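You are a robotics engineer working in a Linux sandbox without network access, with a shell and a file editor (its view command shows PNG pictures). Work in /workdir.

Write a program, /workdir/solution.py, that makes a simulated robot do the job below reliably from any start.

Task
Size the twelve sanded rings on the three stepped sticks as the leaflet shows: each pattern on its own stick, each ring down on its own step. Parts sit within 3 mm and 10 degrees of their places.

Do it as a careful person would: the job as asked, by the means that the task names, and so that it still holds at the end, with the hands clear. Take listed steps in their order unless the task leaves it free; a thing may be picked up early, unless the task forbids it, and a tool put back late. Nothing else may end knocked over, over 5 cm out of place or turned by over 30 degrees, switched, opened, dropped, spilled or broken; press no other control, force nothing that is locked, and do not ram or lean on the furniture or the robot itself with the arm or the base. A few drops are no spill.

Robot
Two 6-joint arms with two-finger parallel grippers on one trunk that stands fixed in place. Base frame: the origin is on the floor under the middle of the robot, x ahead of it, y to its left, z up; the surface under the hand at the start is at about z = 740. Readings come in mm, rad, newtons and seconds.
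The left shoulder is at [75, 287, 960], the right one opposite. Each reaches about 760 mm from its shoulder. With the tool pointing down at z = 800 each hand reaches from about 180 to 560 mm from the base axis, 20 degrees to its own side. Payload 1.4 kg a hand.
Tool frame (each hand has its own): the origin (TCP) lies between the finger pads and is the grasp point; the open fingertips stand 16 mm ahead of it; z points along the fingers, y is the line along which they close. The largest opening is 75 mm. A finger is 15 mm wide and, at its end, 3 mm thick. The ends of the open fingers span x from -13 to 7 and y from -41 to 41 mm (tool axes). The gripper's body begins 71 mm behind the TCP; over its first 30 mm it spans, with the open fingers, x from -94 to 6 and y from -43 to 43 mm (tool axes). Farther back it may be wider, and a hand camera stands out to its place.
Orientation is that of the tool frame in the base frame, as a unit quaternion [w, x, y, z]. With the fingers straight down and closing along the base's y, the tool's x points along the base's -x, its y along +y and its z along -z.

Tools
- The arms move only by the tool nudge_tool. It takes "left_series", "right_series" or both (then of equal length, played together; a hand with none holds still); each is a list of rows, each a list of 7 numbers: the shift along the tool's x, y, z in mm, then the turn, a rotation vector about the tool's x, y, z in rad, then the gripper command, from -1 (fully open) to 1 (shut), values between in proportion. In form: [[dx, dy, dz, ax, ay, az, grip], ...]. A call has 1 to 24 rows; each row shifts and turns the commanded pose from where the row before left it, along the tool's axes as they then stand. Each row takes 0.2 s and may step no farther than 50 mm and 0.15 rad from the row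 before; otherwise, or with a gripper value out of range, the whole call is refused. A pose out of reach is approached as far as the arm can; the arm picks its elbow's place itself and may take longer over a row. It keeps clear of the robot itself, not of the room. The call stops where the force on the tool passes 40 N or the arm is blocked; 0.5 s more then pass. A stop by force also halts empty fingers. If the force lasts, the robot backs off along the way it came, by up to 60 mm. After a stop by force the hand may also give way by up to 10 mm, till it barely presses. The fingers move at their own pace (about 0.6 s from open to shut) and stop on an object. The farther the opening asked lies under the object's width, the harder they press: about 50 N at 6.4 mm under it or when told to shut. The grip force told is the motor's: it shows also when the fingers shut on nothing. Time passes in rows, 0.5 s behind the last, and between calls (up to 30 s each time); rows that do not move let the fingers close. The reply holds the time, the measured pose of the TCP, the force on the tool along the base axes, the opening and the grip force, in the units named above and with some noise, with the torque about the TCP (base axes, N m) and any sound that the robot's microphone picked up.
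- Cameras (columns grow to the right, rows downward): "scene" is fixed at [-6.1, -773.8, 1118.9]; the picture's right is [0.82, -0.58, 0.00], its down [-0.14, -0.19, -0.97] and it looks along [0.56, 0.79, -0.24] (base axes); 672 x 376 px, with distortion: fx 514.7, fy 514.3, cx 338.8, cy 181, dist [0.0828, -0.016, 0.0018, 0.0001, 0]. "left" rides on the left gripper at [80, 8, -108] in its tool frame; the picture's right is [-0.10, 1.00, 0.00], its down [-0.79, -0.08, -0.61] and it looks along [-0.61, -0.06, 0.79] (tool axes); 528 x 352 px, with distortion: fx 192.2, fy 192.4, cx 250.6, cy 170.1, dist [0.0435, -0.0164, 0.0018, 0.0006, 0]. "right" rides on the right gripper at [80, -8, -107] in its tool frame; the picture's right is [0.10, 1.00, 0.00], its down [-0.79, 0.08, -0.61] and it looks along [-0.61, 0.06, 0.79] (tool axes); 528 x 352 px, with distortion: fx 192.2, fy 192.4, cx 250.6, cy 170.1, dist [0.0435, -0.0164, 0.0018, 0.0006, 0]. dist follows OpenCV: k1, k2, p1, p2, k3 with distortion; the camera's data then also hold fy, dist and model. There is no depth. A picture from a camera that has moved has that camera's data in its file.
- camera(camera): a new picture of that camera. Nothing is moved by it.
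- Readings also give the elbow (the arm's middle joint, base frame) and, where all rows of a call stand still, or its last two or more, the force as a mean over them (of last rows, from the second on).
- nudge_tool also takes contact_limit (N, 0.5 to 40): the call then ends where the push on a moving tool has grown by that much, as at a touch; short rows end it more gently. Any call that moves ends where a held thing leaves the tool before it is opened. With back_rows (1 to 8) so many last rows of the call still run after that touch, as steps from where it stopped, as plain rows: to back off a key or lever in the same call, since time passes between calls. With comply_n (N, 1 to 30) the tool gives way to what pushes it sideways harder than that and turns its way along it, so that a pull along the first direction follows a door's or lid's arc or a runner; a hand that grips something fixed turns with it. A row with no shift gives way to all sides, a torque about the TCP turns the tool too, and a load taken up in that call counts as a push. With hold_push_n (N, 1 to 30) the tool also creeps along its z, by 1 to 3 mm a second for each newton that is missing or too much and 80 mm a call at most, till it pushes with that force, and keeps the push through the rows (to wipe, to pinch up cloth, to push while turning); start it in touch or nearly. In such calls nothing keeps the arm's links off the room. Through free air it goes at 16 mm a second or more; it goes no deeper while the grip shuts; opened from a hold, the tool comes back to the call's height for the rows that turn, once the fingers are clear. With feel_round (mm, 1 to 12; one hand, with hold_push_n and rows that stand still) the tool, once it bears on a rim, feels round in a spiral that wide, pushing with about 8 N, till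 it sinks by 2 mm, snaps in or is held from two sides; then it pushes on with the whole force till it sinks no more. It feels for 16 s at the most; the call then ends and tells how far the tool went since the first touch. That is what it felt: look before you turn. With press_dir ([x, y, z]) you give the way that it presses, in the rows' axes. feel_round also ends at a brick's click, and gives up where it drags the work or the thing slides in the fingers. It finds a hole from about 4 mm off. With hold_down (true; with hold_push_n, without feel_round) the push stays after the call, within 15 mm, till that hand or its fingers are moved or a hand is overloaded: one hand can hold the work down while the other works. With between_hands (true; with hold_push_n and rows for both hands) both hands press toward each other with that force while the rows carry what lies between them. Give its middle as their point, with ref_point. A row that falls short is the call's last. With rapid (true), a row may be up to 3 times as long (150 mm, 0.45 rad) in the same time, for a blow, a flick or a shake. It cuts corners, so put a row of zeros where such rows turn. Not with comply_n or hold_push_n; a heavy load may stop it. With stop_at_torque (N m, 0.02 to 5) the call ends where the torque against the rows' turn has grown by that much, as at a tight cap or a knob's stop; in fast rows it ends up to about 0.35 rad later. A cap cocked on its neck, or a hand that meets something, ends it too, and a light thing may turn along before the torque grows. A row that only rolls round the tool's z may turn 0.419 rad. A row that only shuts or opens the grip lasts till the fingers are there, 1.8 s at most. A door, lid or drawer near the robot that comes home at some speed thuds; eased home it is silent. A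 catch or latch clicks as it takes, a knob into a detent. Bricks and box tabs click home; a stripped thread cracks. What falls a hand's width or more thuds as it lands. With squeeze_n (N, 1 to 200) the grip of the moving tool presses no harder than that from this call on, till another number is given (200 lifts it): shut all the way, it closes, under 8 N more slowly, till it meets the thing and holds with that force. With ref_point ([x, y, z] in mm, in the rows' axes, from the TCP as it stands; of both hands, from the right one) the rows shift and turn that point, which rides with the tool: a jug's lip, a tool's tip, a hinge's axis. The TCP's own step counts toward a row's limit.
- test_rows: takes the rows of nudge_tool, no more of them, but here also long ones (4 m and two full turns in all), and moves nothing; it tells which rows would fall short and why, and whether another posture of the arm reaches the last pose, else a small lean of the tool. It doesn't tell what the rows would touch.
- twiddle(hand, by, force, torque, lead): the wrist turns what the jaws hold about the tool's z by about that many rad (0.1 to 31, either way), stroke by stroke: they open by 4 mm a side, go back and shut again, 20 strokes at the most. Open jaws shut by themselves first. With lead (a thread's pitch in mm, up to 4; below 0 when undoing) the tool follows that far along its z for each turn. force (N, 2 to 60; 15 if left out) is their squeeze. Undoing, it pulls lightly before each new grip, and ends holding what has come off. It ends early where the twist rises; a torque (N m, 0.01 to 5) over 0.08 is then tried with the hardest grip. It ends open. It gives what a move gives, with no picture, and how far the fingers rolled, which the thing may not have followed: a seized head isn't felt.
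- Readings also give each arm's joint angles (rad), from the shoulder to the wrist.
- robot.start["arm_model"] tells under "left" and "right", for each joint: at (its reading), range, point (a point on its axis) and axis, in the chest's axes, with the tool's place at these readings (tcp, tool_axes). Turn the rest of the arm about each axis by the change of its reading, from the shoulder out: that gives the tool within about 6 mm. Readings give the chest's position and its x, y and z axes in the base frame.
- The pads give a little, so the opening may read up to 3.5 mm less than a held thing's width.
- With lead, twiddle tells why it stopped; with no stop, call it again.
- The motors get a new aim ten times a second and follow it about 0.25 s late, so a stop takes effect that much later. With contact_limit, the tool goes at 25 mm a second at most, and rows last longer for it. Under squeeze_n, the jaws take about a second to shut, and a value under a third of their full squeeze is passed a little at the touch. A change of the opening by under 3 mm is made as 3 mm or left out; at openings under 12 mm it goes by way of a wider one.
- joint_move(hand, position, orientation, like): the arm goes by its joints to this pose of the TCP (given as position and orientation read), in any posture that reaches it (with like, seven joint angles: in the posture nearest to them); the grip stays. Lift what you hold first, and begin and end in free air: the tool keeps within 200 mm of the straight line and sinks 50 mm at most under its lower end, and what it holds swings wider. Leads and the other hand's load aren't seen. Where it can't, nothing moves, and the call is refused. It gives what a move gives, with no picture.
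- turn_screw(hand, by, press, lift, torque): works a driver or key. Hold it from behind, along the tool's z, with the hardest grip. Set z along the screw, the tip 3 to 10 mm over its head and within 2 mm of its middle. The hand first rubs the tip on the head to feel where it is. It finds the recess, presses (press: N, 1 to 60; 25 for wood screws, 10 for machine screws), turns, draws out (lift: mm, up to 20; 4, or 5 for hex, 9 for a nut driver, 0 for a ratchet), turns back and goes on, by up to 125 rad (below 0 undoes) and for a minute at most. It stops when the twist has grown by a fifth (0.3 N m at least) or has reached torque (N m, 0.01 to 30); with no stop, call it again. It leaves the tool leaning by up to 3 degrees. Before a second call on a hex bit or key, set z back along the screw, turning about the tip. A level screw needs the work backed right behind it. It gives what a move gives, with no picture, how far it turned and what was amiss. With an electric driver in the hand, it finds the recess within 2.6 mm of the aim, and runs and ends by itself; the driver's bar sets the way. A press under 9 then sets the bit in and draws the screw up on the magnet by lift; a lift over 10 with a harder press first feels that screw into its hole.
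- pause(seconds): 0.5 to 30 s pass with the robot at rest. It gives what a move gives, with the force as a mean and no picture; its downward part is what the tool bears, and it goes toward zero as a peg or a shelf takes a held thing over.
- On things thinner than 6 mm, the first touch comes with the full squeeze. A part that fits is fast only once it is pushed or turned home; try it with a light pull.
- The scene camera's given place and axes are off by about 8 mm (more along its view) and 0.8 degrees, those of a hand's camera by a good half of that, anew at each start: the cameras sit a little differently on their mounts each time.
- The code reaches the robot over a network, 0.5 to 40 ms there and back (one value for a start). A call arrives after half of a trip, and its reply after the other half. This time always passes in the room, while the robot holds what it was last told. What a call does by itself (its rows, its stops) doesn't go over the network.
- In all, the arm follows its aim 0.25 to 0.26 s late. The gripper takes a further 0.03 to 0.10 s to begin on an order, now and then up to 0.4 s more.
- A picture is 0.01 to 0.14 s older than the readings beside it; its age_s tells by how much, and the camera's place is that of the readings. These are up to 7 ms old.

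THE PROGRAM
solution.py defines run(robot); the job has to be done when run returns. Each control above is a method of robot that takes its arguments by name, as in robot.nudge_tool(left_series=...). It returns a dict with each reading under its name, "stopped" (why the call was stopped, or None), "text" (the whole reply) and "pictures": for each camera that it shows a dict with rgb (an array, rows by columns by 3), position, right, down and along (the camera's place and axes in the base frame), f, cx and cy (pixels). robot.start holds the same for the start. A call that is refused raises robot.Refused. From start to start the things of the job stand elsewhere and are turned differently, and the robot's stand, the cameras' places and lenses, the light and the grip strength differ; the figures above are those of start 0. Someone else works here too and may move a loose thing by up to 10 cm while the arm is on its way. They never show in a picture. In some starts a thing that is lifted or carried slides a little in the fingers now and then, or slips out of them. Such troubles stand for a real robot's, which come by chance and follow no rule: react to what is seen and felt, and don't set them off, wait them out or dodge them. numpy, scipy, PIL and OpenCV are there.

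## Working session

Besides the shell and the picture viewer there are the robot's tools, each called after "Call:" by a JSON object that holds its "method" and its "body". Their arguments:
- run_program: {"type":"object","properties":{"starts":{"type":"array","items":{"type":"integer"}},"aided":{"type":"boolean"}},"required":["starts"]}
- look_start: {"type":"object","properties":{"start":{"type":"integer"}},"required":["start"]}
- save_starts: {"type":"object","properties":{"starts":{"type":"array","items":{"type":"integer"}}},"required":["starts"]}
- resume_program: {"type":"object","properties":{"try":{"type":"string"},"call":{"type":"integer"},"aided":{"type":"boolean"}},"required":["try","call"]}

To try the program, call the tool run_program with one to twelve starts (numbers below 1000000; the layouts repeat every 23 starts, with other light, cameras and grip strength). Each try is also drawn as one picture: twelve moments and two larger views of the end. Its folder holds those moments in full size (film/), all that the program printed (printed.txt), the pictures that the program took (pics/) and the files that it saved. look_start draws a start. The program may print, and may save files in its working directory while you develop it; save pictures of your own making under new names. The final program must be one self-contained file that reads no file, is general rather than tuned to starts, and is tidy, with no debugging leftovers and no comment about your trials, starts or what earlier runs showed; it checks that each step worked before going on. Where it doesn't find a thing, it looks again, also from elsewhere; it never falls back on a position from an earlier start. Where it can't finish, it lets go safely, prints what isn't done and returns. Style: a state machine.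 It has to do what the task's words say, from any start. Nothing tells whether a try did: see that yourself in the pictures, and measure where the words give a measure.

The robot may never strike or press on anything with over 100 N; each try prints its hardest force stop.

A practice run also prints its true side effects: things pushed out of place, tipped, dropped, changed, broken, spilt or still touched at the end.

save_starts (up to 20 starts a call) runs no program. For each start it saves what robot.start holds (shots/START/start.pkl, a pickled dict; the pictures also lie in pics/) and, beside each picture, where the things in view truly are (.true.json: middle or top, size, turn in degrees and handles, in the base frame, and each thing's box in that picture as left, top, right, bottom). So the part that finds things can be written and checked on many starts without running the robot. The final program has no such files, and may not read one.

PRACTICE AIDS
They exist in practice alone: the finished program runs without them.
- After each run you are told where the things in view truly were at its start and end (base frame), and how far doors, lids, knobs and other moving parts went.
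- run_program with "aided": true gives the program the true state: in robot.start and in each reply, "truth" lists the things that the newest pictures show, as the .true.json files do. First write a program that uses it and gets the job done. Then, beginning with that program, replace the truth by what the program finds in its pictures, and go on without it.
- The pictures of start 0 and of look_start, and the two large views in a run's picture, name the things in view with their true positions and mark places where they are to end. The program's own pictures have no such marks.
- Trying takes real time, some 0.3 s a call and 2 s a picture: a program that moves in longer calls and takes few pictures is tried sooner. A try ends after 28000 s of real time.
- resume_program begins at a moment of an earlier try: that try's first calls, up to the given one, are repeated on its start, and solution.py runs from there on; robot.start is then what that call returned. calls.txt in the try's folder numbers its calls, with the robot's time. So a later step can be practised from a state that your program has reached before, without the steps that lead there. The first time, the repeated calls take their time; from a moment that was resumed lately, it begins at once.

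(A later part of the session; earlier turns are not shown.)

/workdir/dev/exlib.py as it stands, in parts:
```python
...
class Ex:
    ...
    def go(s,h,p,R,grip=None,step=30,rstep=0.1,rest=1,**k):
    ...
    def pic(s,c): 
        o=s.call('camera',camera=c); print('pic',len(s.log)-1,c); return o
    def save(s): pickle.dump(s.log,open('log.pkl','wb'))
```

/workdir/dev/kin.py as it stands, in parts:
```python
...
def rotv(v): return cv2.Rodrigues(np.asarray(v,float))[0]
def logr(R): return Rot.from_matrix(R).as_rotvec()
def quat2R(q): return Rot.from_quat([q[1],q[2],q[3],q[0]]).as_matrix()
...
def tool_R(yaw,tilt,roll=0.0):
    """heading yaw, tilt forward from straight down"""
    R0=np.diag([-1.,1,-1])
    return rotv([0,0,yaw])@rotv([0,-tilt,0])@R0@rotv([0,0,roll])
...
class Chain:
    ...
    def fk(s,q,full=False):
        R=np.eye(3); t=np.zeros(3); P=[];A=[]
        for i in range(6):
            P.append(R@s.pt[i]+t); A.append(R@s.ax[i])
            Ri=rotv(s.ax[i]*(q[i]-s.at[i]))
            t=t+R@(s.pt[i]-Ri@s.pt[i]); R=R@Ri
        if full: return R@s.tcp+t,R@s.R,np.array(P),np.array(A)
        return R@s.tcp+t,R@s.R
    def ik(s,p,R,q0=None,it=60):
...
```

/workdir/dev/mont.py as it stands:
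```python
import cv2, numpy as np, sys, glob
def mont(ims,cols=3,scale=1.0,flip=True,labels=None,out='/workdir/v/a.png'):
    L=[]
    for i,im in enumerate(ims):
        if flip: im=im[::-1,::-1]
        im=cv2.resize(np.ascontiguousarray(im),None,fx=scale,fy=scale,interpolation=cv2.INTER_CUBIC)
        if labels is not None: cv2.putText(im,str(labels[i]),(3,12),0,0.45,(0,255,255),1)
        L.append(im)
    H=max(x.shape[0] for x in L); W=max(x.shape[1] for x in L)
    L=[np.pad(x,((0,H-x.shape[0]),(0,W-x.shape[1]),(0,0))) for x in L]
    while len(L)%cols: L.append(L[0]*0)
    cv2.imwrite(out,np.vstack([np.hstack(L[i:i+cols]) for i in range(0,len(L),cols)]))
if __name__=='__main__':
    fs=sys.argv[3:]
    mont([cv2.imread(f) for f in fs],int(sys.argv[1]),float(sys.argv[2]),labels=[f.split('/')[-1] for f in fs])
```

View /workdir/v/a.png

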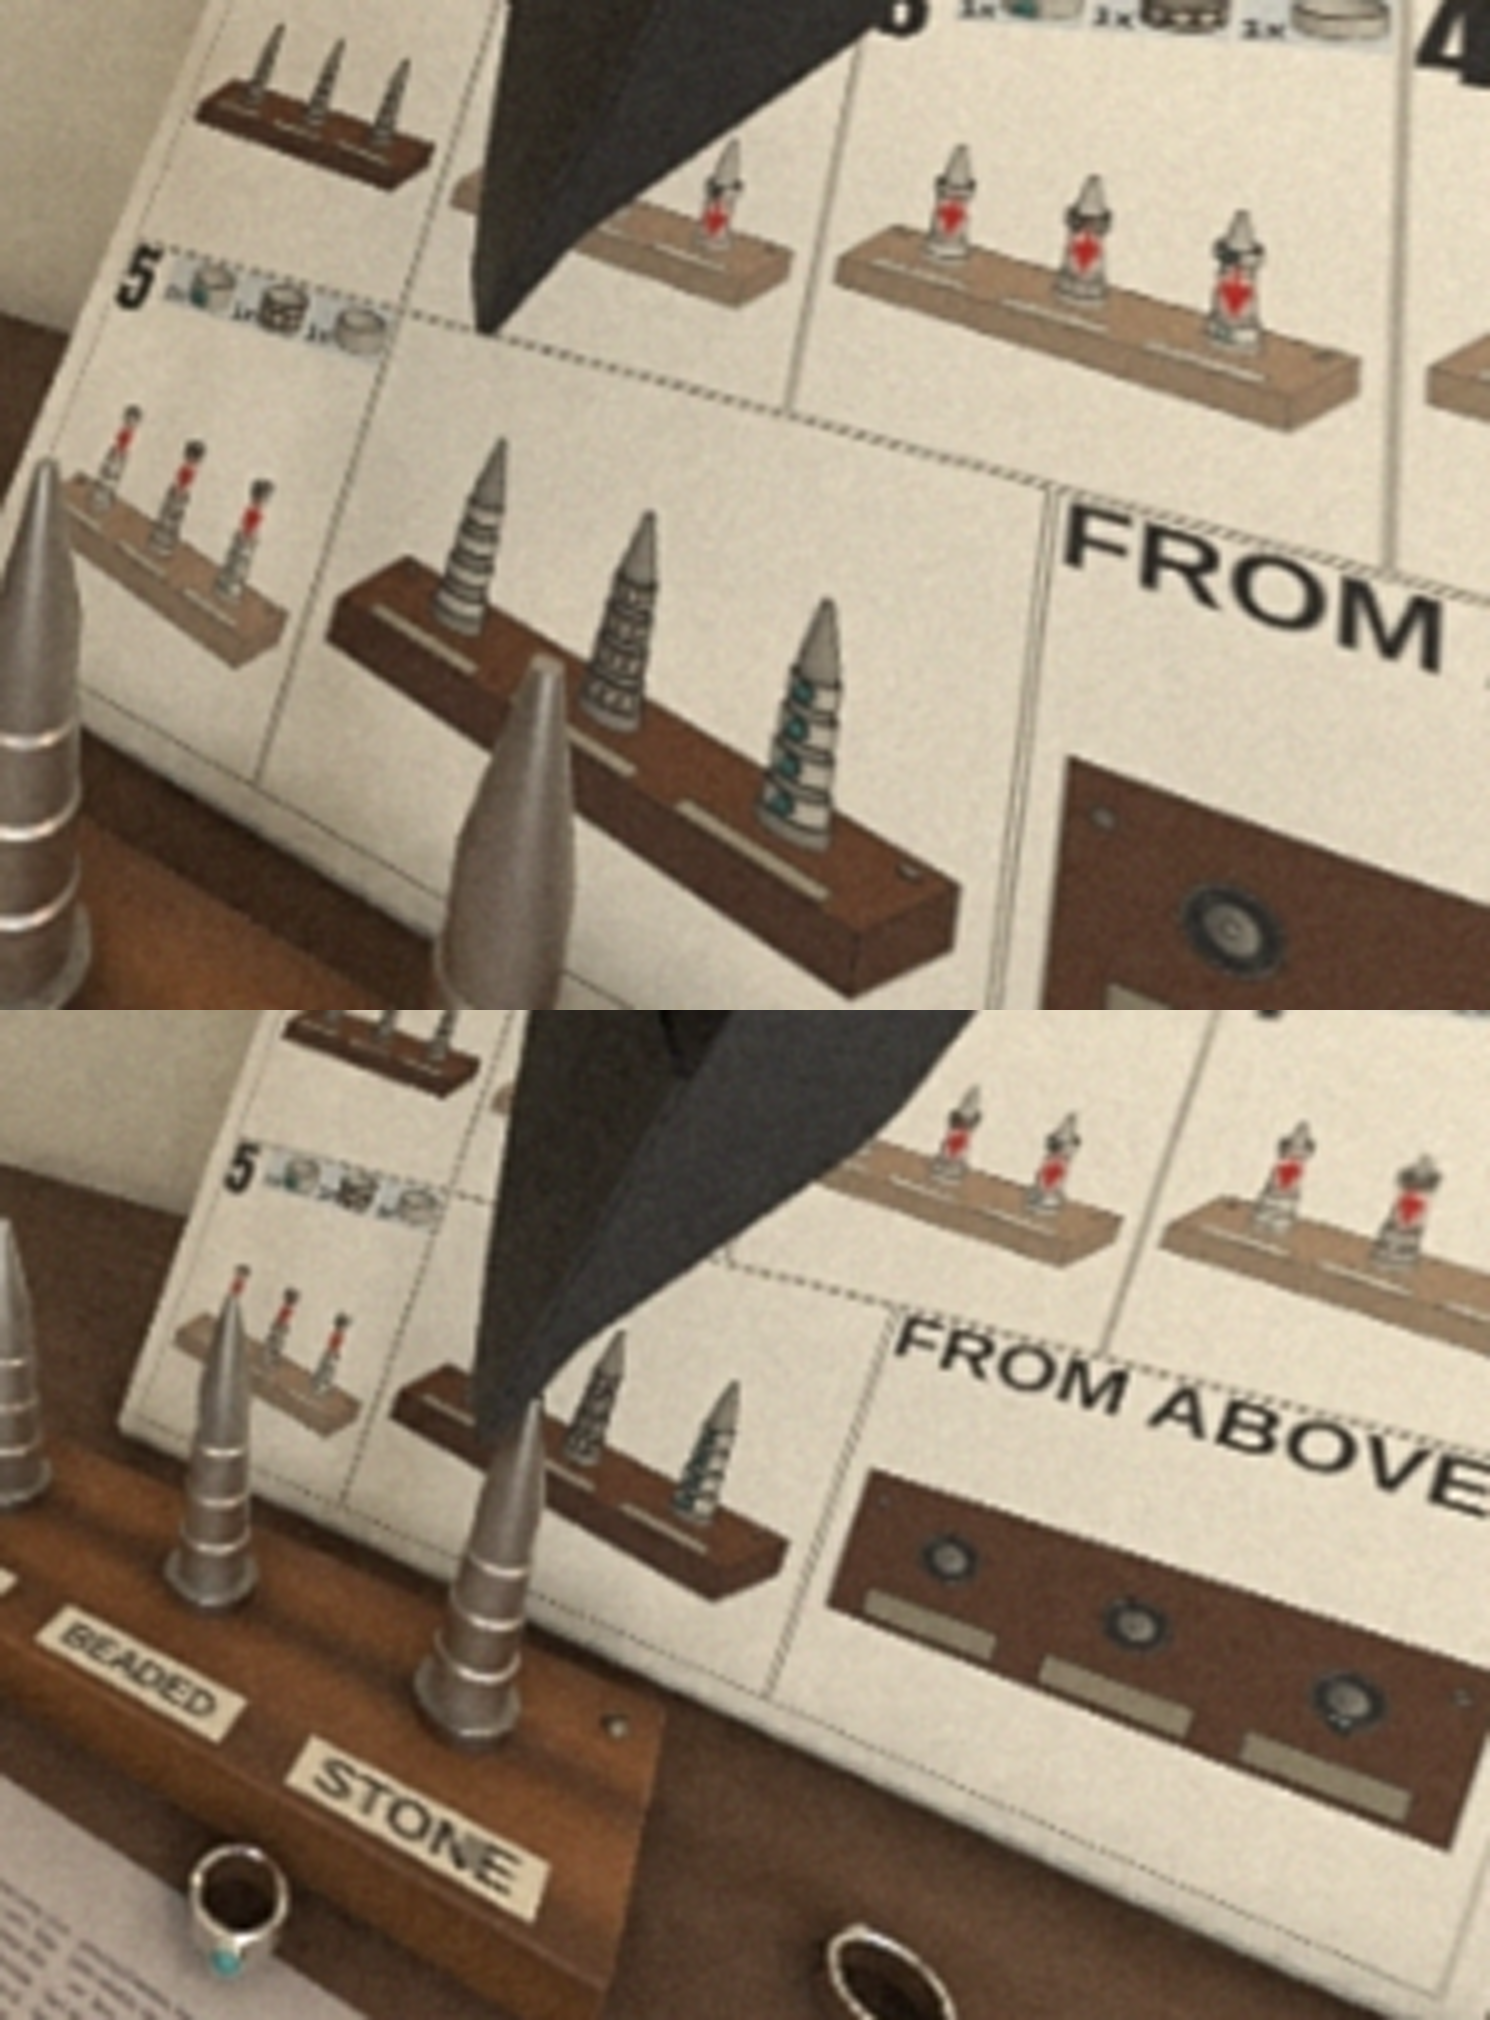

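```bash
cd /workdir/dev
cat > e2.py <<'EOF'
def run(robot):
    e=Ex(robot); d=np.radians
    rng=np.random.default_rng(int(abs(robot.start['left_position'][1])*10))
    try:
        park={'left':[280,380,1000],'right':[280,-380,1000]}
        for h in park: e.go(h,park[h],tool_R(0,d(10)))
        for h,sg in (('right',-1),('left',1)):
            ch=Chain(robot.start,h); n=0
            while n<26:
                p=np.array([rng.uniform(300,540),rng.uniform(-330,330),rng.uniform(815,930)])
                if n>=20: p=np.array([rng.uniform(520,620),rng.uniform(-100,100),rng.uniform(900,930)])
                if p[1]*sg<-130: continue
                if p[0]>490 and p[2]<890: continue
                az=np.arctan2(p[1]-300*sg,p[0]-60)
                R=tool_R(az+d(rng.uniform(-35,35)),d(rng.uniform(-5,42) if n<20 else rng.uniform(38,50)))
                q,er=ch.ik(p,R)
                if er>0.5 or q[2]<0.5: continue
                p0=e.cmd[h][0]
                if max(p0[0],p[0])>490 and min(p0[2],p[2])<890:
                    lo=p if p[2]<p0[2] else p0
                    e.go(h,[lo[0],lo[1],895],R if lo is p else e.cmd[h][1])
                e.go(h,p,R,grip=[-1,-1,-0.2,1][n%4],rest=2); e.pic(h); n+=1
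            e.go(h,park[h],tool_R(0,d(10)))
        e.pic('scene')
    finally: e.save()
EOF
cat kin.py exlib.py e2.py > ../solution.py
```

```text
(no output)
```

Call:
{"method": "run_program", "body": {"starts": [0,1,3,21], "aided": true}}

```text
start 0: the program ran to its end; ended at 160 s after 117 calls; force stops 0; side effects: none; picture: runs/005_start0/film.png
truly, at the start (base frame, mm): largest plain band middle [517.0, 121.0, 745.0], turned 99.0 degrees; large plain band middle [479.0, -122.0, 745.0], turned 105.0 degrees; medium plain band middle [482.0, 33.0, 745.0], turned -5.0 degrees; small plain band middle [521.0, 199.0, 745.0], turned -5.0 degrees; largest beaded band middle [365.0, -143.0, 746.0], turned 76.0 degrees; large beaded band middle [511.0, -321.0, 746.0], turned -103.0 degrees; medium beaded band middle [343.0, -96.0, 746.0], turned 87.0 degrees; small beaded band middle [496.0, -259.0, 746.0], turned 173.0 degrees; largest turquoise ring middle [623.0, -203.0, 745.0], turned 110.0 degrees; large turquoise ring middle [553.0, -63.0, 746.0], turned -72.0 degrees; medium turquoise ring middle [352.0, 63.0, 745.0], turned -132.0 degrees; small turquoise ring middle [322.0, -52.0, 745.0], turned 62.0 degrees
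truly, at the end (base frame, mm): largest plain band middle [517.0, 121.0, 745.0], turned 99.0 degrees; large plain band middle [479.0, -122.0, 745.0], turned 105.0 degrees; medium plain band middle [482.0, 33.0, 745.0], turned -5.0 degrees; small plain band middle [521.0, 199.0, 745.0], turned -5.0 degrees; largest beaded band middle [365.0, -143.0, 746.0], turned 76.0 degrees; large beaded band middle [511.0, -321.0, 746.0], turned -103.0 degrees; medium beaded band middle [343.0, -96.0, 746.0], turned 87.0 degrees; small beaded band middle [496.0, -259.0, 746.0], turned 173.0 degrees; largest turquoise ring middle [623.0, -203.0, 745.0], turned 110.0 degrees; large turquoise ring middle [553.0, -63.0, 746.0], turned -72.0 degrees; medium turquoise ring middle [352.0, 63.0, 745.0], turned -132.0 degrees; small turquoise ring middle [322.0, -52.0, 745.0], turned 62.0 degrees; emery drum middle [462.0, -445.0, 774.0], turned -90.0 degrees; steel flange middle [462.0, -505.0, 765.0], turned -90.0 degrees; hard felt wheel middle [462.0, -570.0, 772.0], turned -90.0 degrees; brass thumb nut middle [557.0, -360.0, 748.0], turned 90.0 degrees
one [] t 108.6
pic 81 left
left to [303.54 244.65 895.  ] err [-1.64  0.75 -4.1 ] [ 0.92  0.34 -0.12] F [1.3, -1.0, -0.4] open 74.8 None [] t 109.9
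left to [492.96 285.96 895.97] err [-0.86 -4.46  5.03] [-0.25 -0.18 -0.96] F [-0.2, -0.8, 0.1] open 44.8 None [] t 112.7
pic 84 left
left to [478.27 101.73 913.18] err [1.33 1.57 3.12] [-0.16 -0.68  0.78] F [-2.6, 0.7, -0.3] open 0.0 None [] t 115.9
pic 86 left
left to [415.46 316.14 866.33] err [-1.76 -2.64 -2.73] [-0.33  0.87 -0.84] F [2.0, 0.2, -0.2] open 74.6 None [] t 118.6
pic 88 left
left to [ 430.79 -128.8   879.24] err [1.91 0.4  6.26] [-0.52 -0.72  0.79] F [-3.0, 3.9, -1.6] open 74.6 None [] t 122.6
pic 90 left
left to [432.17 316.52 822.04] err [ 0.23 -1.92  1.86] [-0.31  0.18 -0.86] F [0.0, 0.4, 1.1] open 44.5 None [] t 126.6
pic 92 left
left to [405.73  40.22 850.28] err [2.87 0.68 5.62] [-0.2  -1.15  0.43] F [-3.4, 2.1, -1.0] open 0.0 None [] t 129.6
pic 94 left
left to [392.49 323.24 929.56] err [ 1.31 -1.44 -0.46] [-0.45  0.94 -0.53] F [2.9, -0.8, 1.3] open 75.0 None [] t 132.6
pic 96 left
left to [390.   107.34 821.47] err [1.1  1.46 2.63] [-0.03 -1.06  0.91] F [-1.6, 0.8, 0.2] open 75.0 None [] t 136.9
pic 98 left
left to [337.92  57.63 871.63] err [-1.62 -0.73 -2.73] [ 0.44  1.06 -0.57] F [2.4, -1.2, 0.4] open 45.0 None [] t 139.7
pic 100 left
left to [368.14 -55.73 832.76] err [0.96 1.13 5.64] [-0.48 -0.67  0.53] F [-2.4, 2.9, -0.1] open 0.0 None [] t 141.9
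pic 102 left
left to [368.14 -55.73 895.  ] err [ -1.04   3.03 -12.9 ] [1.17 0.68 0.44] F [0.8, -0.5, -1.8] open 0.0 None [] t 143.3
left to [584.23  51.01 916.52] err [-1.03  1.29  5.88] [-0.07 -0.07  0.35] F [-1.2, 0.1, 0.1] open 75.0 None [] t 146.0
pic 105 left
left to [532.11  24.34 918.62] err [-2.21 -0.94 -8.92] [ 0.37  0.5  -0.61] F [-0.3, 0.7, -1.2] open 75.0 None [] t 148.0
pic 107 left
left to [523.13 -29.35 907.82] err [0.67 2.45 6.58] [-0.17 -0.37  0.81] F [0.3, 0.3, 0.4] open 45.0 None [] t 150.0
pic 109 left
left to [567.84  95.26 921.63] err [-0.14  1.04  4.67] [-0.15 -0.73  0.44] F [-3.1, 0.6, -0.5] open 0.0 None [] t 152.0
pic 111 left
left to [552.67 -16.15 916.13] err [-1.27 -0.95  6.47] [-0.72 -0.46 -0.8 ] F [-2.4, 3.1, -0.9] open 74.6 None [] t 154.1
pic 113 left
left to [544.62 -19.21 900.52] err [ 0.08  1.91 -9.92] [0.58 1.35 0.45] F [2.6, -1.9, -0.6] open 74.6 None [] t 155.5
pic 115 left
left to [ 280.  380. 1000.] err [ 0.4  1.9 -2.2] [0.45 0.24 0.15] F [-0.3, -1.2, -0.5] open 74.6 None [] t 159.7
pic 117 scene

start 1: the program ran to its end; ended at 155 s after 112 calls; force stops 0; side effects: none; picture: runs/005_start1/film.png
truly, at the start (base frame, mm): largest plain band middle [381.0, 115.0, 745.0], turned 54.0 degrees; large plain band middle [538.0, -24.0, 745.0], turned -92.0 degrees; medium plain band middle [635.0, 271.0, 745.0], turned 118.0 degrees; small plain band middle [505.0, 140.0, 745.0], turned 141.0 degrees; largest beaded band middle [559.0, -182.0, 746.0], turned -6.0 degrees; large beaded band middle [565.0, 146.0, 747.0], turned -86.0 degrees; medium beaded band middle [521.0, 302.0, 747.0], turned 113.0 degrees; small beaded band middle [527.0, 240.0, 747.0], turned 22.0 degrees; largest turquoise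 ring middle [505.0, 42.0, 746.0], turned -180.0 degrees; large turquoise ring middle [425.0, 21.0, 745.0], turned -104.0 degrees; medium turquoise ring middle [428.0, 156.0, 745.0], turned -13.0 degrees; small turquoise ring middle [638.0, 339.0, 745.0], turned -66.0 degrees
truly, at the end (base frame, mm): largest plain band middle [381.0, 115.0, 745.0], turned 54.0 degrees; large plain band middle [538.0, -24.0, 745.0], turned -92.0 degrees; medium plain band middle [635.0, 271.0, 745.0], turned 118.0 degrees; small plain band middle [505.0, 140.0, 745.0], turned 141.0 degrees; largest beaded band middle [559.0, -182.0, 746.0], turned -6.0 degrees; large beaded band middle [565.0, 146.0, 747.0], turned -86.0 degrees; medium beaded band middle [521.0, 302.0, 747.0], turned 113.0 degrees; small beaded band middle [527.0, 240.0, 747.0], turned 22.0 degrees; largest turquoise ring middle [505.0, 42.0, 746.0], turned -180.0 degrees; large turquoise ring middle [425.0, 21.0, 745.0], turned -104.0 degrees; medium turquoise ring middle [428.0, 156.0, 745.0], turned -13.0 degrees; small turquoise ring middle [638.0, 339.0, 745.0], turned -66.0 degrees; emery drum middle [512.0, -345.0, 774.0], turned -90.0 degrees; steel flange middle [512.0, -405.0, 765.0], turned -90.0 degrees; hard felt wheel middle [512.0, -470.0, 772.0], turned -90.0 degrees; black capacitor middle [607.0, -380.0, 756.0], turned -84.0 degrees
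5 left
left to [481.54 218.48 822.09] err [-4.34 -1.48  1.21] [0.09 0.39 0.52] F [-2.9, -0.3, 1.0] open 75.0 None [] t 110.9
pic 77 left
left to [414.39 212.59 829.34] err [ 1.21 -0.49  2.56] [-0.91 -0.68 -0.22] F [-2.4, 1.0, -0.3] open 45.0 None [] t 113.3
pic 79 left
left to [430.35 253.99 821.54] err [-1.35 -2.69 -3.64] [-0.38  1.17 -0.83] F [0.6, -1.3, 0.0] open 0.0 None [] t 115.8
pic 81 left
left to [326.65  75.26 830.69] err [-0.35  5.14 -4.69] [0.55 0.71 1.04] F [0.5, 0.0, -1.2] open 74.7 None [] t 118.3
pic 83 left
left to [318.84 173.65 845.01] err [-0.44 -1.65 -2.01] [ 0.31  0.92 -0.66] F [1.5, -1.1, 0.1] open 74.7 None [] t 120.5
pic 85 left
left to [305.17  39.44 886.63] err [1.83 2.16 2.67] [-0.12 -0.97  0.08] F [-1.2, 1.6, -1.1] open 44.7 None [] t 122.4
pic 87 left
left to [422.76 281.55 896.84] err [-6.76 -1.85 -1.64] [-0.38  0.76 -0.84] F [-1.6, -0.1, -0.3] open 0.0 None [] t 125.1
pic 89 left
left to [536.92 286.01 928.63] err [-0.12 -0.91  5.47] [ 0.11 -1.64  0.31] F [-3.7, 0.0, -0.7] open 75.0 None [] t 126.8
pic 91 left
left to [396.79 -71.96 896.47] err [2.41 1.16 6.23] [-0.91 -1.01  0.96] F [-1.6, 3.1, -0.5] open 75.0 None [] t 130.4
pic 93 left
left to [354.05 319.23 861.28] err [-0.75 -0.03 -0.88] [-0.16  1.03  0.29] F [1.0, -0.8, -0.1] open 45.0 None [] t 134.1
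pic 95 left
left to [427.81 311.77 869.86] err [ 0.99 -0.57  1.64] [-0.78 -1.01  0.54] F [-3.0, 0.6, 0.4] open 0.0 None [] t 136.4
pic 97 left
left to [427.81 311.77 895.  ] err [ 0.39 -0.47 -3.9 ] [-0.71  0.02  0.43] F [-0.8, 0.6, -0.5] open 0.0 None [] t 137.3
left to [558.53 -14.39 907.58] err [-2.23  5.09  3.42] [ 0.29 -0.18  0.31] F [-2.1, 2.5, 0.0] open 74.7 None [] t 140.7
pic 100 left
left to [567.75  44.88 901.74] err [-2.05 -2.08 -2.94] [ 0.01  0.13 -1.04] F [-1.4, 0.9, -1.0] open 74.7 None [] t 142.6
pic 102 left
left to [540.68  80.   910.96] err [-2.38 -1.8  -7.16] [ 0.47  1.1  -0.97] F [2.4, -1.3, -0.6] open 44.7 None [] t 144.1
pic 104 left
left to [531.09 -64.63 902.63] err [2.71 1.53 7.77] [-0.77 -0.83  0.69] F [-3.1, 1.5, 0.1] open 0.0 None [] t 146.6
pic 106 left
left to [603.23  87.79 914.37] err [-0.03 -1.49  7.63] [-0.79 -1.12  0.1 ] F [-4.6, 1.4, -0.8] open 75.0 None [] t 148.8
pic 108 left
left to [553.56 -54.33 916.87] err [-2.96  1.43  4.63] [-0.29 -0.15 -0.67] F [-2.3, 2.6, -0.5] open 75.0 None [] t 150.9
pic 110 left
left to [ 280.  380. 1000.] err [ 2.2  0.6 -4.7] [ 0.03  0.36 -0.34] F [-0.4, -0.9, -1.1] open 75.0 None [] t 155.2
pic 112 scene

start 3: the program ran to its end; ended at 145 s after 111 calls; force stops 0; side effects: none; picture: runs/005_start3/film.png
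truly, at the start (base frame, mm): largest plain band middle [515.0, 89.0, 745.0], turned -92.0 degrees; large plain band middle [384.0, 40.0, 745.0], turned -141.0 degrees; medium plain band middle [604.0, -251.0, 745.0], turned -134.0 degrees; small plain band middle [397.0, -146.0, 745.0], turned 176.0 degrees; largest beaded band middle [413.0, 233.0, 746.0], turned -21.0 degrees; large beaded band middle [340.0, -133.0, 746.0], turned 109.0 degrees; medium beaded band middle [488.0, 158.0, 747.0], turned 173.0 degrees; small beaded band middle [519.0, -78.0, 747.0], turned 4.0 degrees; largest turquoise ring middle [482.0, -150.0, 746.0], turned -98.0 degrees; large turquoise ring middle [664.0, -199.0, 745.0], turned -65.0 degrees; medium turquoise ring middle [372.0, -223.0, 745.0], turned -158.0 degrees; small turquoise ring middle [375.0, -74.0, 745.0], turned -114.0 degrees; emery drum middle [462.0, -445.0, 774.0], turned -90.0 degrees; steel flange middle [462.0, -505.0, 765.0], turned -90.0 degrees; hard felt wheel middle [462.0, -570.0, 772.0], turned -90.0 degrees; black capacitor middle [557.0, -480.0, 756.0], turned -84.0 degrees
truly, at the end (base frame, mm): largest plain band middle [515.0, 89.0, 745.0], turned -92.0 degrees; large plain band middle [384.0, 40.0, 745.0], turned -141.0 degrees; medium plain band middle [604.0, -251.0, 745.0], turned -134.0 degrees; small plain band middle [397.0, -146.0, 745.0], turned 176.0 degrees; largest beaded band middle [413.0, 233.0, 746.0], turned -21.0 degrees; large beaded band middle [340.0, -133.0, 746.0], turned 109.0 degrees; medium beaded band middle [488.0, 158.0, 747.0], turned 173.0 degrees; small beaded band middle [519.0, -78.0, 747.0], turned 4.0 degrees; largest turquoise ring middle [482.0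, -150.0, 746.0], turned -98.0 degrees; large turquoise ring middle [664.0, -199.0, 745.0], turned -65.0 degrees; medium turquoise ring middle [372.0, -223.0, 745.0], turned -158.0 degrees; small turquoise ring middle [375.0, -74.0, 745.0], turned -114.0 degrees; emery drum middle [462.0, -445.0, 774.0], turned -90.0 degrees; steel flange middle [462.0, -505.0, 765.0], turned -90.0 degrees; hard felt wheel middle [462.0, -570.0, 772.0], turned -90.0 degrees; brass thumb nut middle [557.0, -360.0, 748.0], turned 90.0 degrees
 None [] t 92.6
pic 74 left
left to [432.78 245.98 848.2 ] err [-0.48  1.42  2.3 ] [ 0.18 -0.68 -0.41] F [-3.2, 0.8, -0.2] open 74.8 None [] t 96.0
pic 76 left
left to [426.33 -69.79 887.5 ] err [2.77 3.19 5.6 ] [-0.54 -0.95  0.61] F [-2.2, 2.3, -0.2] open 44.8 None [] t 100.2
pic 78 left
left to [450.88  16.03 854.84] err [ 1.42 -5.43  8.06] [-1.52 -1.54 -0.85] F [-2.2, 1.6, -0.8] open 0.0 None [] t 103.2
pic 80 left
left to [436.36 250.38 909.36] err [-0.86 -2.08 -2.66] [0.21 0.72 0.43] F [1.3, -2.3, 0.4] open 74.5 None [] t 106.0
pic 82 left
left to [397.88   9.95 838.44] err [2.92 1.45 4.66] [-0.15 -1.05 -0.2 ] F [-2.2, 3.0, 0.0] open 74.5 None [] t 108.8
pic 84 left
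left to [396.86  44.6  825.02] err [-2.46  0.2  -5.62] [0.92 0.62 0.05] F [1.7, -1.6, 0.6] open 44.5 None [] t 111.2
pic 86 left
left to [448.65 248.35 849.73] err [-1.95 -0.75 -5.43] [0.39 1.17 0.2 ] F [2.2, 0.1, 0.0] open 0.0 None [] t 113.7
pic 88 left
left to [ 349.43 -113.42  844.82] err [ 1.97 -1.28  5.58] [-0.76 -0.25 -0.09] F [-3.8, 3.8, -1.0] open 74.8 None [] t 117.3
pic 90 left
left to [445.31 254.49 888.25] err [-0.41 -0.39 -4.15] [0.27 1.1  0.39] F [3.5, 0.1, 0.2] open 74.8 None [] t 120.9
pic 92 left
left to [419.78 206.11 895.78] err [-2.78 -0.11 -7.58] [-0.39  1.03 -0.25] F [0.5, -0.3, -0.9] open 44.8 None [] t 122.3
pic 94 left
left to [479.82  63.18 819.37] err [ 2.58 -1.78  5.33] [-1.16 -0.62  0.44] F [-3.2, 2.4, -0.2] open 0.0 None [] t 124.5
pic 96 left
left to [479.82  63.18 895.  ] err [ 1.88 -0.88  6.8 ] [-1.19 -0.73  0.34] F [-3.3, 2.7, -1.0] open 0.0 None [] t 125.9
left to [545.55 -53.85 903.68] err [-1.05  1.65 -8.68] [ 0.39  0.96 -0.06] F [3.1, -1.9, 0.1] open 75.0 None [] t 128.0
pic 99 left
left to [572.96  15.18 915.34] err [ -1.56  -0.08 -10.54] [0.37 0.79 0.51] F [3.0, -2.0, -0.4] open 75.0 None [] t 129.8
pic 101 left
left to [584.6   84.98 928.46] err [0.   1.92 1.24] [-0.23  0.07 -0.21] F [-2.0, 1.3, -0.4] open 45.0 None [] t 133.2
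pic 103 left
left to [530.77 -15.86 900.12] err [1.23 3.36 6.18] [-0.37 -0.53  1.29] F [-3.2, 1.2, 0.2] open 0.0 None [] t 136.4
pic 105 left
left to [532.68  21.65 913.71] err [-0.48 -1.65  7.39] [-0.2  -1.    0.41] F [-2.6, 0.8, 0.0] open 74.5 None [] t 137.8
pic 107 left
left to [611.89   6.03 914.54] err [0.31 2.57 8.16] [-0.94 -0.7  -0.2 ] F [-2.9, 2.8, -1.1] open 74.5 None [] t 140.8
pic 109 left
left to [ 280.  380. 1000.] err [ 1.7 -0.2 -5.5] [0.11 0.24 0.01] F [1.5, 1.0, -0.6] open 74.5 None [] t 145.0
pic 111 scene

start 21: the program ran to its end; ended at 152 s after 115 calls; force stops 0; side effects: none; picture: runs/005_start21/film.png
truly, at the start (base frame, mm): largest plain band middle [367.0, 274.0, 745.0], turned -152.0 degrees; large plain band middle [341.0, 68.0, 745.0], turned 54.0 degrees; medium plain band middle [701.0, -88.0, 745.0], turned -127.0 degrees; small plain band middle [508.0, 402.0, 745.0], turned 63.0 degrees; largest beaded band middle [442.0, 183.0, 747.0], turned -9.0 degrees; large beaded band middle [347.0, -3.0, 746.0], turned -139.0 degrees; medium beaded band middle [450.0, 368.0, 746.0], turned -73.0 degrees; small beaded band middle [530.0, 85.0, 747.0], turned -121.0 degrees; largest turquoise ring middle [647.0, -155.0, 745.0], turned 93.0 degrees; large turquoise ring middle [321.0, 213.0, 745.0], turned 73.0 degrees; medium turquoise ring middle [598.0, 274.0, 745.0], turned 61.0 degrees; small turquoise ring middle [508.0, 272.0, 746.0], turned -139.0 degrees; emery drum middle [462.0, -345.0, 774.0], turned -90.0 degrees; steel flange middle [462.0, -405.0, 765.0], turned -90.0 degrees; brass thumb nut middle [557.0, -318.0, 748.0], turned 90.0 degrees; brass thumb nut middle [557.0, -260.0,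 748.0], turned 90.0 degrees
truly, at the end (base frame, mm): largest plain band middle [367.0, 274.0, 745.0], turned -152.0 degrees; large plain band middle [341.0, 68.0, 745.0], turned 54.0 degrees; medium plain band middle [701.0, -88.0, 745.0], turned -127.0 degrees; small plain band middle [508.0, 402.0, 745.0], turned 63.0 degrees; largest beaded band middle [442.0, 183.0, 747.0], turned -9.0 degrees; large beaded band middle [347.0, -3.0, 746.0], turned -139.0 degrees; medium beaded band middle [450.0, 368.0, 746.0], turned -73.0 degrees; small beaded band middle [530.0, 85.0, 747.0], turned -121.0 degrees; largest turquoise ring middle [647.0, -155.0, 745.0], turned 93.0 degrees; large turquoise ring middle [321.0, 213.0, 745.0], turned 73.0 degrees; medium turquoise ring middle [598.0, 274.0, 745.0], turned 61.0 degrees; small turquoise ring middle [508.0, 272.0, 746.0], turned -139.0 degrees; emery drum middle [462.0, -345.0, 774.0], turned -90.0 degrees; steel flange middle [462.0, -405.0, 765.0], turned -90.0 degrees; hard felt wheel middle [462.0, -470.0, 772.0], turned -90.0 degrees; black capacitor middle [557.0, -380.0, 756.0], turned -84.0 degrees
.1 None [] t 106.6
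pic 79 left
left to [314.8  -48.03 895.  ] err [ 1.6  -0.67  1.2 ] [-0.46 -0.32 -0.31] F [-2.9, 3.3, -0.5] open 75.1 None [] t 109.3
left to [314.8  -48.03 833.68] err [-0.6   0.83  5.82] [-0.21 -0.27 -0.2 ] F [0.6, -1.1, 0.7] open 45.1 None [] t 110.8
pic 82 left
left to [409.56 326.79 843.9 ] err [1.24 1.41 3.  ] [ 0.78 -1.05  0.24] F [-2.4, 0.3, -0.4] open 0.0 None [] t 114.4
pic 84 left
left to [452.88 264.33 877.53] err [-0.98  1.27 -3.53] [ 0.39  1.16 -0.09] F [2.8, 0.0, 0.0] open 75.1 None [] t 116.7
pic 86 left
left to [463.16 185.   859.73] err [-0.16 -0.    2.87] [-0.58 -0.58  0.59] F [-2.1, 2.5, -1.1] open 75.1 None [] t 119.2
pic 88 left
left to [314.35 -85.14 877.43] err [-0.35  3.24 -3.23] [ 0.71  0.63 -0.23] F [0.8, -1.1, 0.1] open 45.1 None [] t 122.4
pic 90 left
left to [420.25  -4.31 853.7 ] err [-2.25 -1.39  2.9 ] [-0.61 -0.34 -0.74] F [-4.3, 2.8, -0.2] open 0.0 None [] t 125.5
pic 92 left
left to [410.65   3.72 816.82] err [1.65 1.88 5.58] [ 0.11 -0.85  0.66] F [0.8, 0.2, 0.7] open 74.8 None [] t 127.4
pic 94 left
left to [395.56  45.46 900.  ] err [-3.66 -1.66 -5.4 ] [ 0.26  1.05 -0.36] F [2.6, -0.8, -0.2] open 74.8 None [] t 129.2
pic 96 left
left to [ 461.   -111.69  880.75] err [ 1.5  -0.71  4.65] [-0.67 -0.41 -0.49] F [-2.8, 3.9, -0.8] open 44.8 None [] t 131.3
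pic 98 left
left to [393.34 318.29 866.97] err [ 3.56  1.01 -0.67] [ 0.42 -0.1   0.07] F [0.6, 0.9, -1.0] open 0.0 None [] t 135.2
pic 100 left
left to [393.34 318.29 895.  ] err [-2.14  0.41 -4.3 ] [0.37 0.74 0.16] F [0.3, -1.3, -1.6] open 0.0 None [] t 136.2
left to [526.52 -69.22 914.53] err [3.68 3.72 6.47] [-0.57 -0.71  0.94] F [-3.1, 2.8, -0.3] open 74.8 None [] t 139.9
pic 103 left
left to [527.33  51.63 922.59] err [ 1.97 -1.83 -8.29] [0.45 0.37 0.47] F [1.8, -0.7, -0.2] open 74.8 None [] t 141.8
pic 105 left
left to [572.76  67.33 910.85] err [-4.06  1.47  0.55] [0.34 0.33 0.34] F [-1.9, 0.6, 0.4] open 44.8 None [] t 143.1
pic 107 left
left to [595.52  56.08 903.25] err [1.78 2.42 7.05] [-0.17 -0.82 -0.43] F [-1.5, 1.6, 0.1] open 0.0 None [] t 146.1
pic 109 left
left to [564.75  87.68 928.95] err [ 2.55 -1.88 -6.85] [ 1.01 -0.15 -0.22] F [2.3, -1.5, -0.7] open 74.8 None [] t 147.4
pic 111 left
left to [528.24  85.14 924.39] err [ 5.26  2.56 -5.89] [ 0.73 -0.01  0.94] F [3.4, -1.9, 0.6] open 74.8 None [] t 148.7
pic 113 left
left to [ 280.  380. 1000.] err [ 1.3  0.3 -3.8] [0.56 0.6  0.16] F [0.4, 0.0, -1.2] open 74.8 None [] t 152.3
pic 115 scene
```

```bash
ls /workdir/runs
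```

```text
003_start3
004_start0
005_start0
005_start1
005_start21
005_start3
```

```bash
cd /workdir/dev; cat > an1.py <<'EOF'
from kin import *
np.set_printoptions(precision=1,suppress=True,linewidth=170)
import sys
for run in sys.argv[1:]:
  L=pickle.load(open(f'../runs/{run}/log.pkl','rb'))
  st=L[0][2]
  for h in ('right','left'):
    ch=Chain(st,h); p=np.array(st[h+'_position']); R=quat2R(st[h+'_orientation']); q=ch.at.copy()
    D=[];S=[];FK=[]
    for name,k,o in L[1:]:
        if name=='nudge_tool' and h+'_series' in k:
            qs=[q]
            for r in k[h+'_series']:
                p=p+R@np.array(r[:3]); R=R@rotv(r[3:6]); q,e=ch.ik(p,R,q); qs.append(q)
            qs=np.array(qs); dq=np.diff(qs,axis=0); dq=dq[np.abs(dq).max(1)>1e-4]
            qm=np.array(o[h+'_joint angles'])[J]
            if len(dq)==0: continue
            D.append((qm-q)*1000); S.append(dq[-3:].sum(0)*1000)
            pf,Rf=ch.fk(qm); FK.append(np.r_[pf-o[h+'_position'],1000*logr(Rf@quat2R(o[h+'_orientation']).T)])
    D=np.array(D);S=np.array(S)
    print(run,h,'fk err rms',np.sqrt((np.array(FK)**2).mean(0)))
    for j in range(6):
        a=D[S[:,j]>25,j]; b=D[S[:,j]<-25,j]
        print('  j',j,'up %.1f +-%.1f'%(a.mean(),a.std()),'down %.1f +-%.1f'%(b.mean(),b.std()))
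    if run==sys.argv[1] and h=='right':
        for d,s in zip(D,S): print(d,s)
EOF
python3 an1.py 005_start0 005_start1 005_start3 005_start21
```

```text
005_start0 right fk err rms [0.3 0.4 0.3 0.9 1.  1.1]
  j 0 up -1.9 +-2.0 down 4.7 +-3.9
  j 1 up -17.0 +-5.6 down 11.1 +-5.2
  j 2 up -5.4 +-6.0 down 18.2 +-9.1
  j 3 up -12.8 +-8.4 down 9.2 +-5.5
  j 4 up -6.8 +-2.3 down 8.4 +-2.3
  j 5 up -5.0 +-3.3 down 5.3 +-3.2
[  2.  -12.6  13.    7.3   7.5   7. ] [-341.5   35.3  -12.4  -61.8  -56.5 -335.6]
[ 2.7 -8.3 -1.1  6.  -2.3  3.6] [ 310.2  107.3  142.  -283.7  178.2  404.5]
[  3.1 -15.1  22.7 -17.1   5.4   6.3] [-127.7  246.6 -281.8   20.4  -83.8 -195.1]
[-4.8  5.8 -4.4  4.9  8.4  6.5] [ 135.9   11.2    4.3  -71.3  -73.9 -130.8]
[  6.4 -20.4  11.6  16.1  -6.3  -4.7] [ -78.7  228.1 -110.  -148.3   59.4   83.4]
[ -1.5 -12.   13.4 -15.7  -5.   10. ] [ 163.2  101.8 -327.2  382.1   -1.3  -17.7]
[  5.7  -6.3 -12.6  10.6   9.7  -2.1] [-232.5   42.6  107.6 -252.8  -49.6   10.3]
[ -4.1 -16.3   8.5  -8.2 -10.   -4.1] [ 142.5  242.7 -448.3  278.8   31.   120.4]
[-6.6  1.4  7.8 -8.3  4.4 -4.7] [-280.1   -1.8  -38.8   46.6  -31.4  -72.2]
[ -0.8 -22.5  26.3 -21.    8.2   6. ] [  88.1  180.5 -261.7  130.5  -50.6 -195.8]
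[ 9.5 13.6 -9.4 15.4  7.3 -4.6] [-175.5 -207.8  333.2 -172.9   -0.9  100.3]
[  8.3 -23.   25.  -22.1  -8.   -6.1] [ -90.5  245.3 -365.9  262.6   33.3  166.5]
[ -2.5 -22.   23.8  -0.1  -9.5  -4.1] [ 102.3   77.8 -175.6  -47.4   97.2  304.3]
[-1.3  0.1 10.  -1.9  5.9  8.8] [ 129.4   13.2  -72.3   43.   -32.5 -137.5]
[-1.3  5.5 12.  -3.3  5.9  8.8] [ -0.   -7.5 -60.   67.4  -0.   -0. ]
[ 4.2 -5.4 25.3  5.3 13.   6.9] [-179.1   20.1  -38.3  -45.6  -40.8  -46.5]
[-0.6 10.8  5.3  0.  -7.5 -4.2] [ 93.7 -71.2 191.1   4.3 113.5 244.1]
[  3.5   7.4   0.3 -14.7  -8.1  -8.6] [-165.   -70.    38.3   66.1   33.1  113.1]
[ -0.9 -18.   19.5 -15.5  10.6   5.2] [   9.4  286.4 -347.2  260.8 -133.7 -107.8]
[ -1.5 -11.8  11.1   3.6   8.3   3.6] [ 151.4   64.5  -56.2  -69.1  -21.5 -139.4]
[-2.5  1.6 15.1 -8.8  8.3  3.6] [ -0.  -14.4 -32.9  47.3  -0.   -0. ]
[  3.3 -20.5  19.4 -10.4  -9.9  -5.8] [-126.2  155.4 -255.1   25.8   67.2  121.1]
[ -4.7 -20.3  25.  -19.    8.9   5.1] [ 118.6  102.8 -155.6  211.2  -29.2  -97.5]
[ -0.7 -13.8 -11.3  15.7   8.9   5.1] [  -0.    26.5  195.3 -221.8   -0.     0. ]
[-0.7  5.8  3.8 -7.9  8.9  5.1] [   0.   -26.6 -195.2  221.7    0.    -0. ]
[  6.8 -20.1  23.1   8.9  -4.   -8.7] [ -54.8   80.3 -106.6  -64.1  114.7  159. ]
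[ -1.2 -21.1  21.9 -18.8   7.6   7.8] [  29.1   38.2  -80.1   66.2 -177.4 -182.1]
[ 3.8 15.4 -4.4 -2.  10.3  3.4] [-157.9  -84.6  110.2   54.4  -38.   -94.2]
[ -2.8 -28.5  45.5 -34.7  -5.8  -6.6] [ 119.   338.8 -594.3  244.3  277.7  299.8]
[ 4.1 20.  -9.8 17.3 -6.  -9.6] [ -60.8 -252.7  400.4  -82.4   53.1   95.9]
[  6.1 -10.8  11.   -5.1  -4.7  -1.5] [ -49.   214.8 -265.8    8.4   80.7   45.9]
[11.   4.4 13.  -5.7  9.5  7. ] [-249.7  -72.4  -16.7  219.8  -49.  -275.3]
005_start0 left fk err rms [0.4 0.4 0.4 0.7 1.4 1.3]
  j 0 up -1.1 +-1.5 down 1.7 +-3.1
  j 1 up -16.9 +-4.9 down 15.1 +-5.4
  j 2 up -10.4 +-5.0 down 16.7 +-6.7
  j 3 up -11.8 +-4.6 down 12.2 +-4.8
  j 4 up -9.5 +-2.0 down 9.4 +-2.9
  j 5 up -5.9 +-3.1 down 6.1 +-2.5
005_start1 right fk err rms [0.2 0.3 0.4 1.  1.1 1. ]
  j 0 up -3.2 +-2.5 down 5.5 +-2.0
  j 1 up -13.4 +-4.8 down 18.5 +-6.6
  j 2 up -10.0 +-5.8 down 10.8 +-9.0
  j 3 up -11.0 +-6.4 down 13.7 +-4.5
  j 4 up -11.7 +-1.5 down 10.9 +-2.9
  j 5 up -8.8 +-2.0 down 8.3 +-2.1
005_start1 left fk err rms [0.3 0.4 0.4 1.2 1.1 1.2]
  j 0 up -4.3 +-3.0 down 2.8 +-2.2
  j 1 up -18.6 +-6.3 down 11.0 +-4.0
  j 2 up -6.8 +-5.3 down 16.7 +-8.5
  j 3 up -14.8 +-6.9 down 7.9 +-6.8
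  j 4 up -9.4 +-3.8 down 5.1 +-3.3
  j 5 up -6.4 +-3.0 down 6.5 +-4.3
005_start3 right fk err rms [0.3 0.3 0.4 1.  1.2 1.3]
  j 0 up -4.3 +-3.8 down 5.0 +-3.0
  j 1 up -11.1 +-9.2 down 15.7 +-6.9
  j 2 up -6.5 +-14.1 down 5.7 +-21.5
  j 3 up -7.9 +-10.3 down 12.7 +-6.3
  j 4 up -8.0 +-3.2 down 9.9 +-3.5
  j 5 up -5.0 +-5.4 down 8.2 +-2.9
005_start3 left fk err rms [0.3 0.4 0.3 1.  0.9 1.2]
  j 0 up -5.3 +-2.1 down 4.1 +-2.6
  j 1 up -18.6 +-6.3 down 12.2 +-3.1
  j 2 up -2.3 +-8.1 down 13.1 +-8.9
  j 3 up -12.9 +-7.6 down 8.4 +-3.6
  j 4 up -9.8 +-2.6 down 8.0 +-1.6
  j 5 up -5.2 +-3.5 down 6.5 +-3.0
005_start21 right fk err rms [0.3 0.2 0.3 1.1 1.2 1. ]
  j 0 up -2.7 +-2.3 down 4.8 +-2.9
  j 1 up -15.8 +-2.6 down 15.4 +-3.9
  j 2 up -6.5 +-4.1 down 12.2 +-5.1
  j 3 up -12.7 +-3.6 down 8.3 +-4.8
  j 4 up -8.3 +-2.2 down 8.2 +-3.3
  j 5 up -10.6 +-2.7 down 7.7 +-4.0
005_start21 left fk err rms [0.3 0.3 0.4 1.  1.3 1.1]
  j 0 up -4.8 +-3.1 down 5.7 +-2.9
  j 1 up -14.3 +-4.2 down 14.0 +-5.6
  j 2 up -5.1 +-7.8 down 12.7 +-6.4
  j 3 up -12.2 +-4.7 down 7.2 +-6.2
  j 4 up -7.5 +-1.8 down 12.6 +-1.8
  j 5 up -8.7 +-4.2 down 8.4 +-3.5
```

```bash
cd /workdir; python3 dev/mont.py 4 1 $(ls runs/005_start1/pics/0*_right.png | sed -n 2,9p) $(ls runs/005_start21/pics/*_left.png | sed -n 18,25p)
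```

```text
(no output)
```

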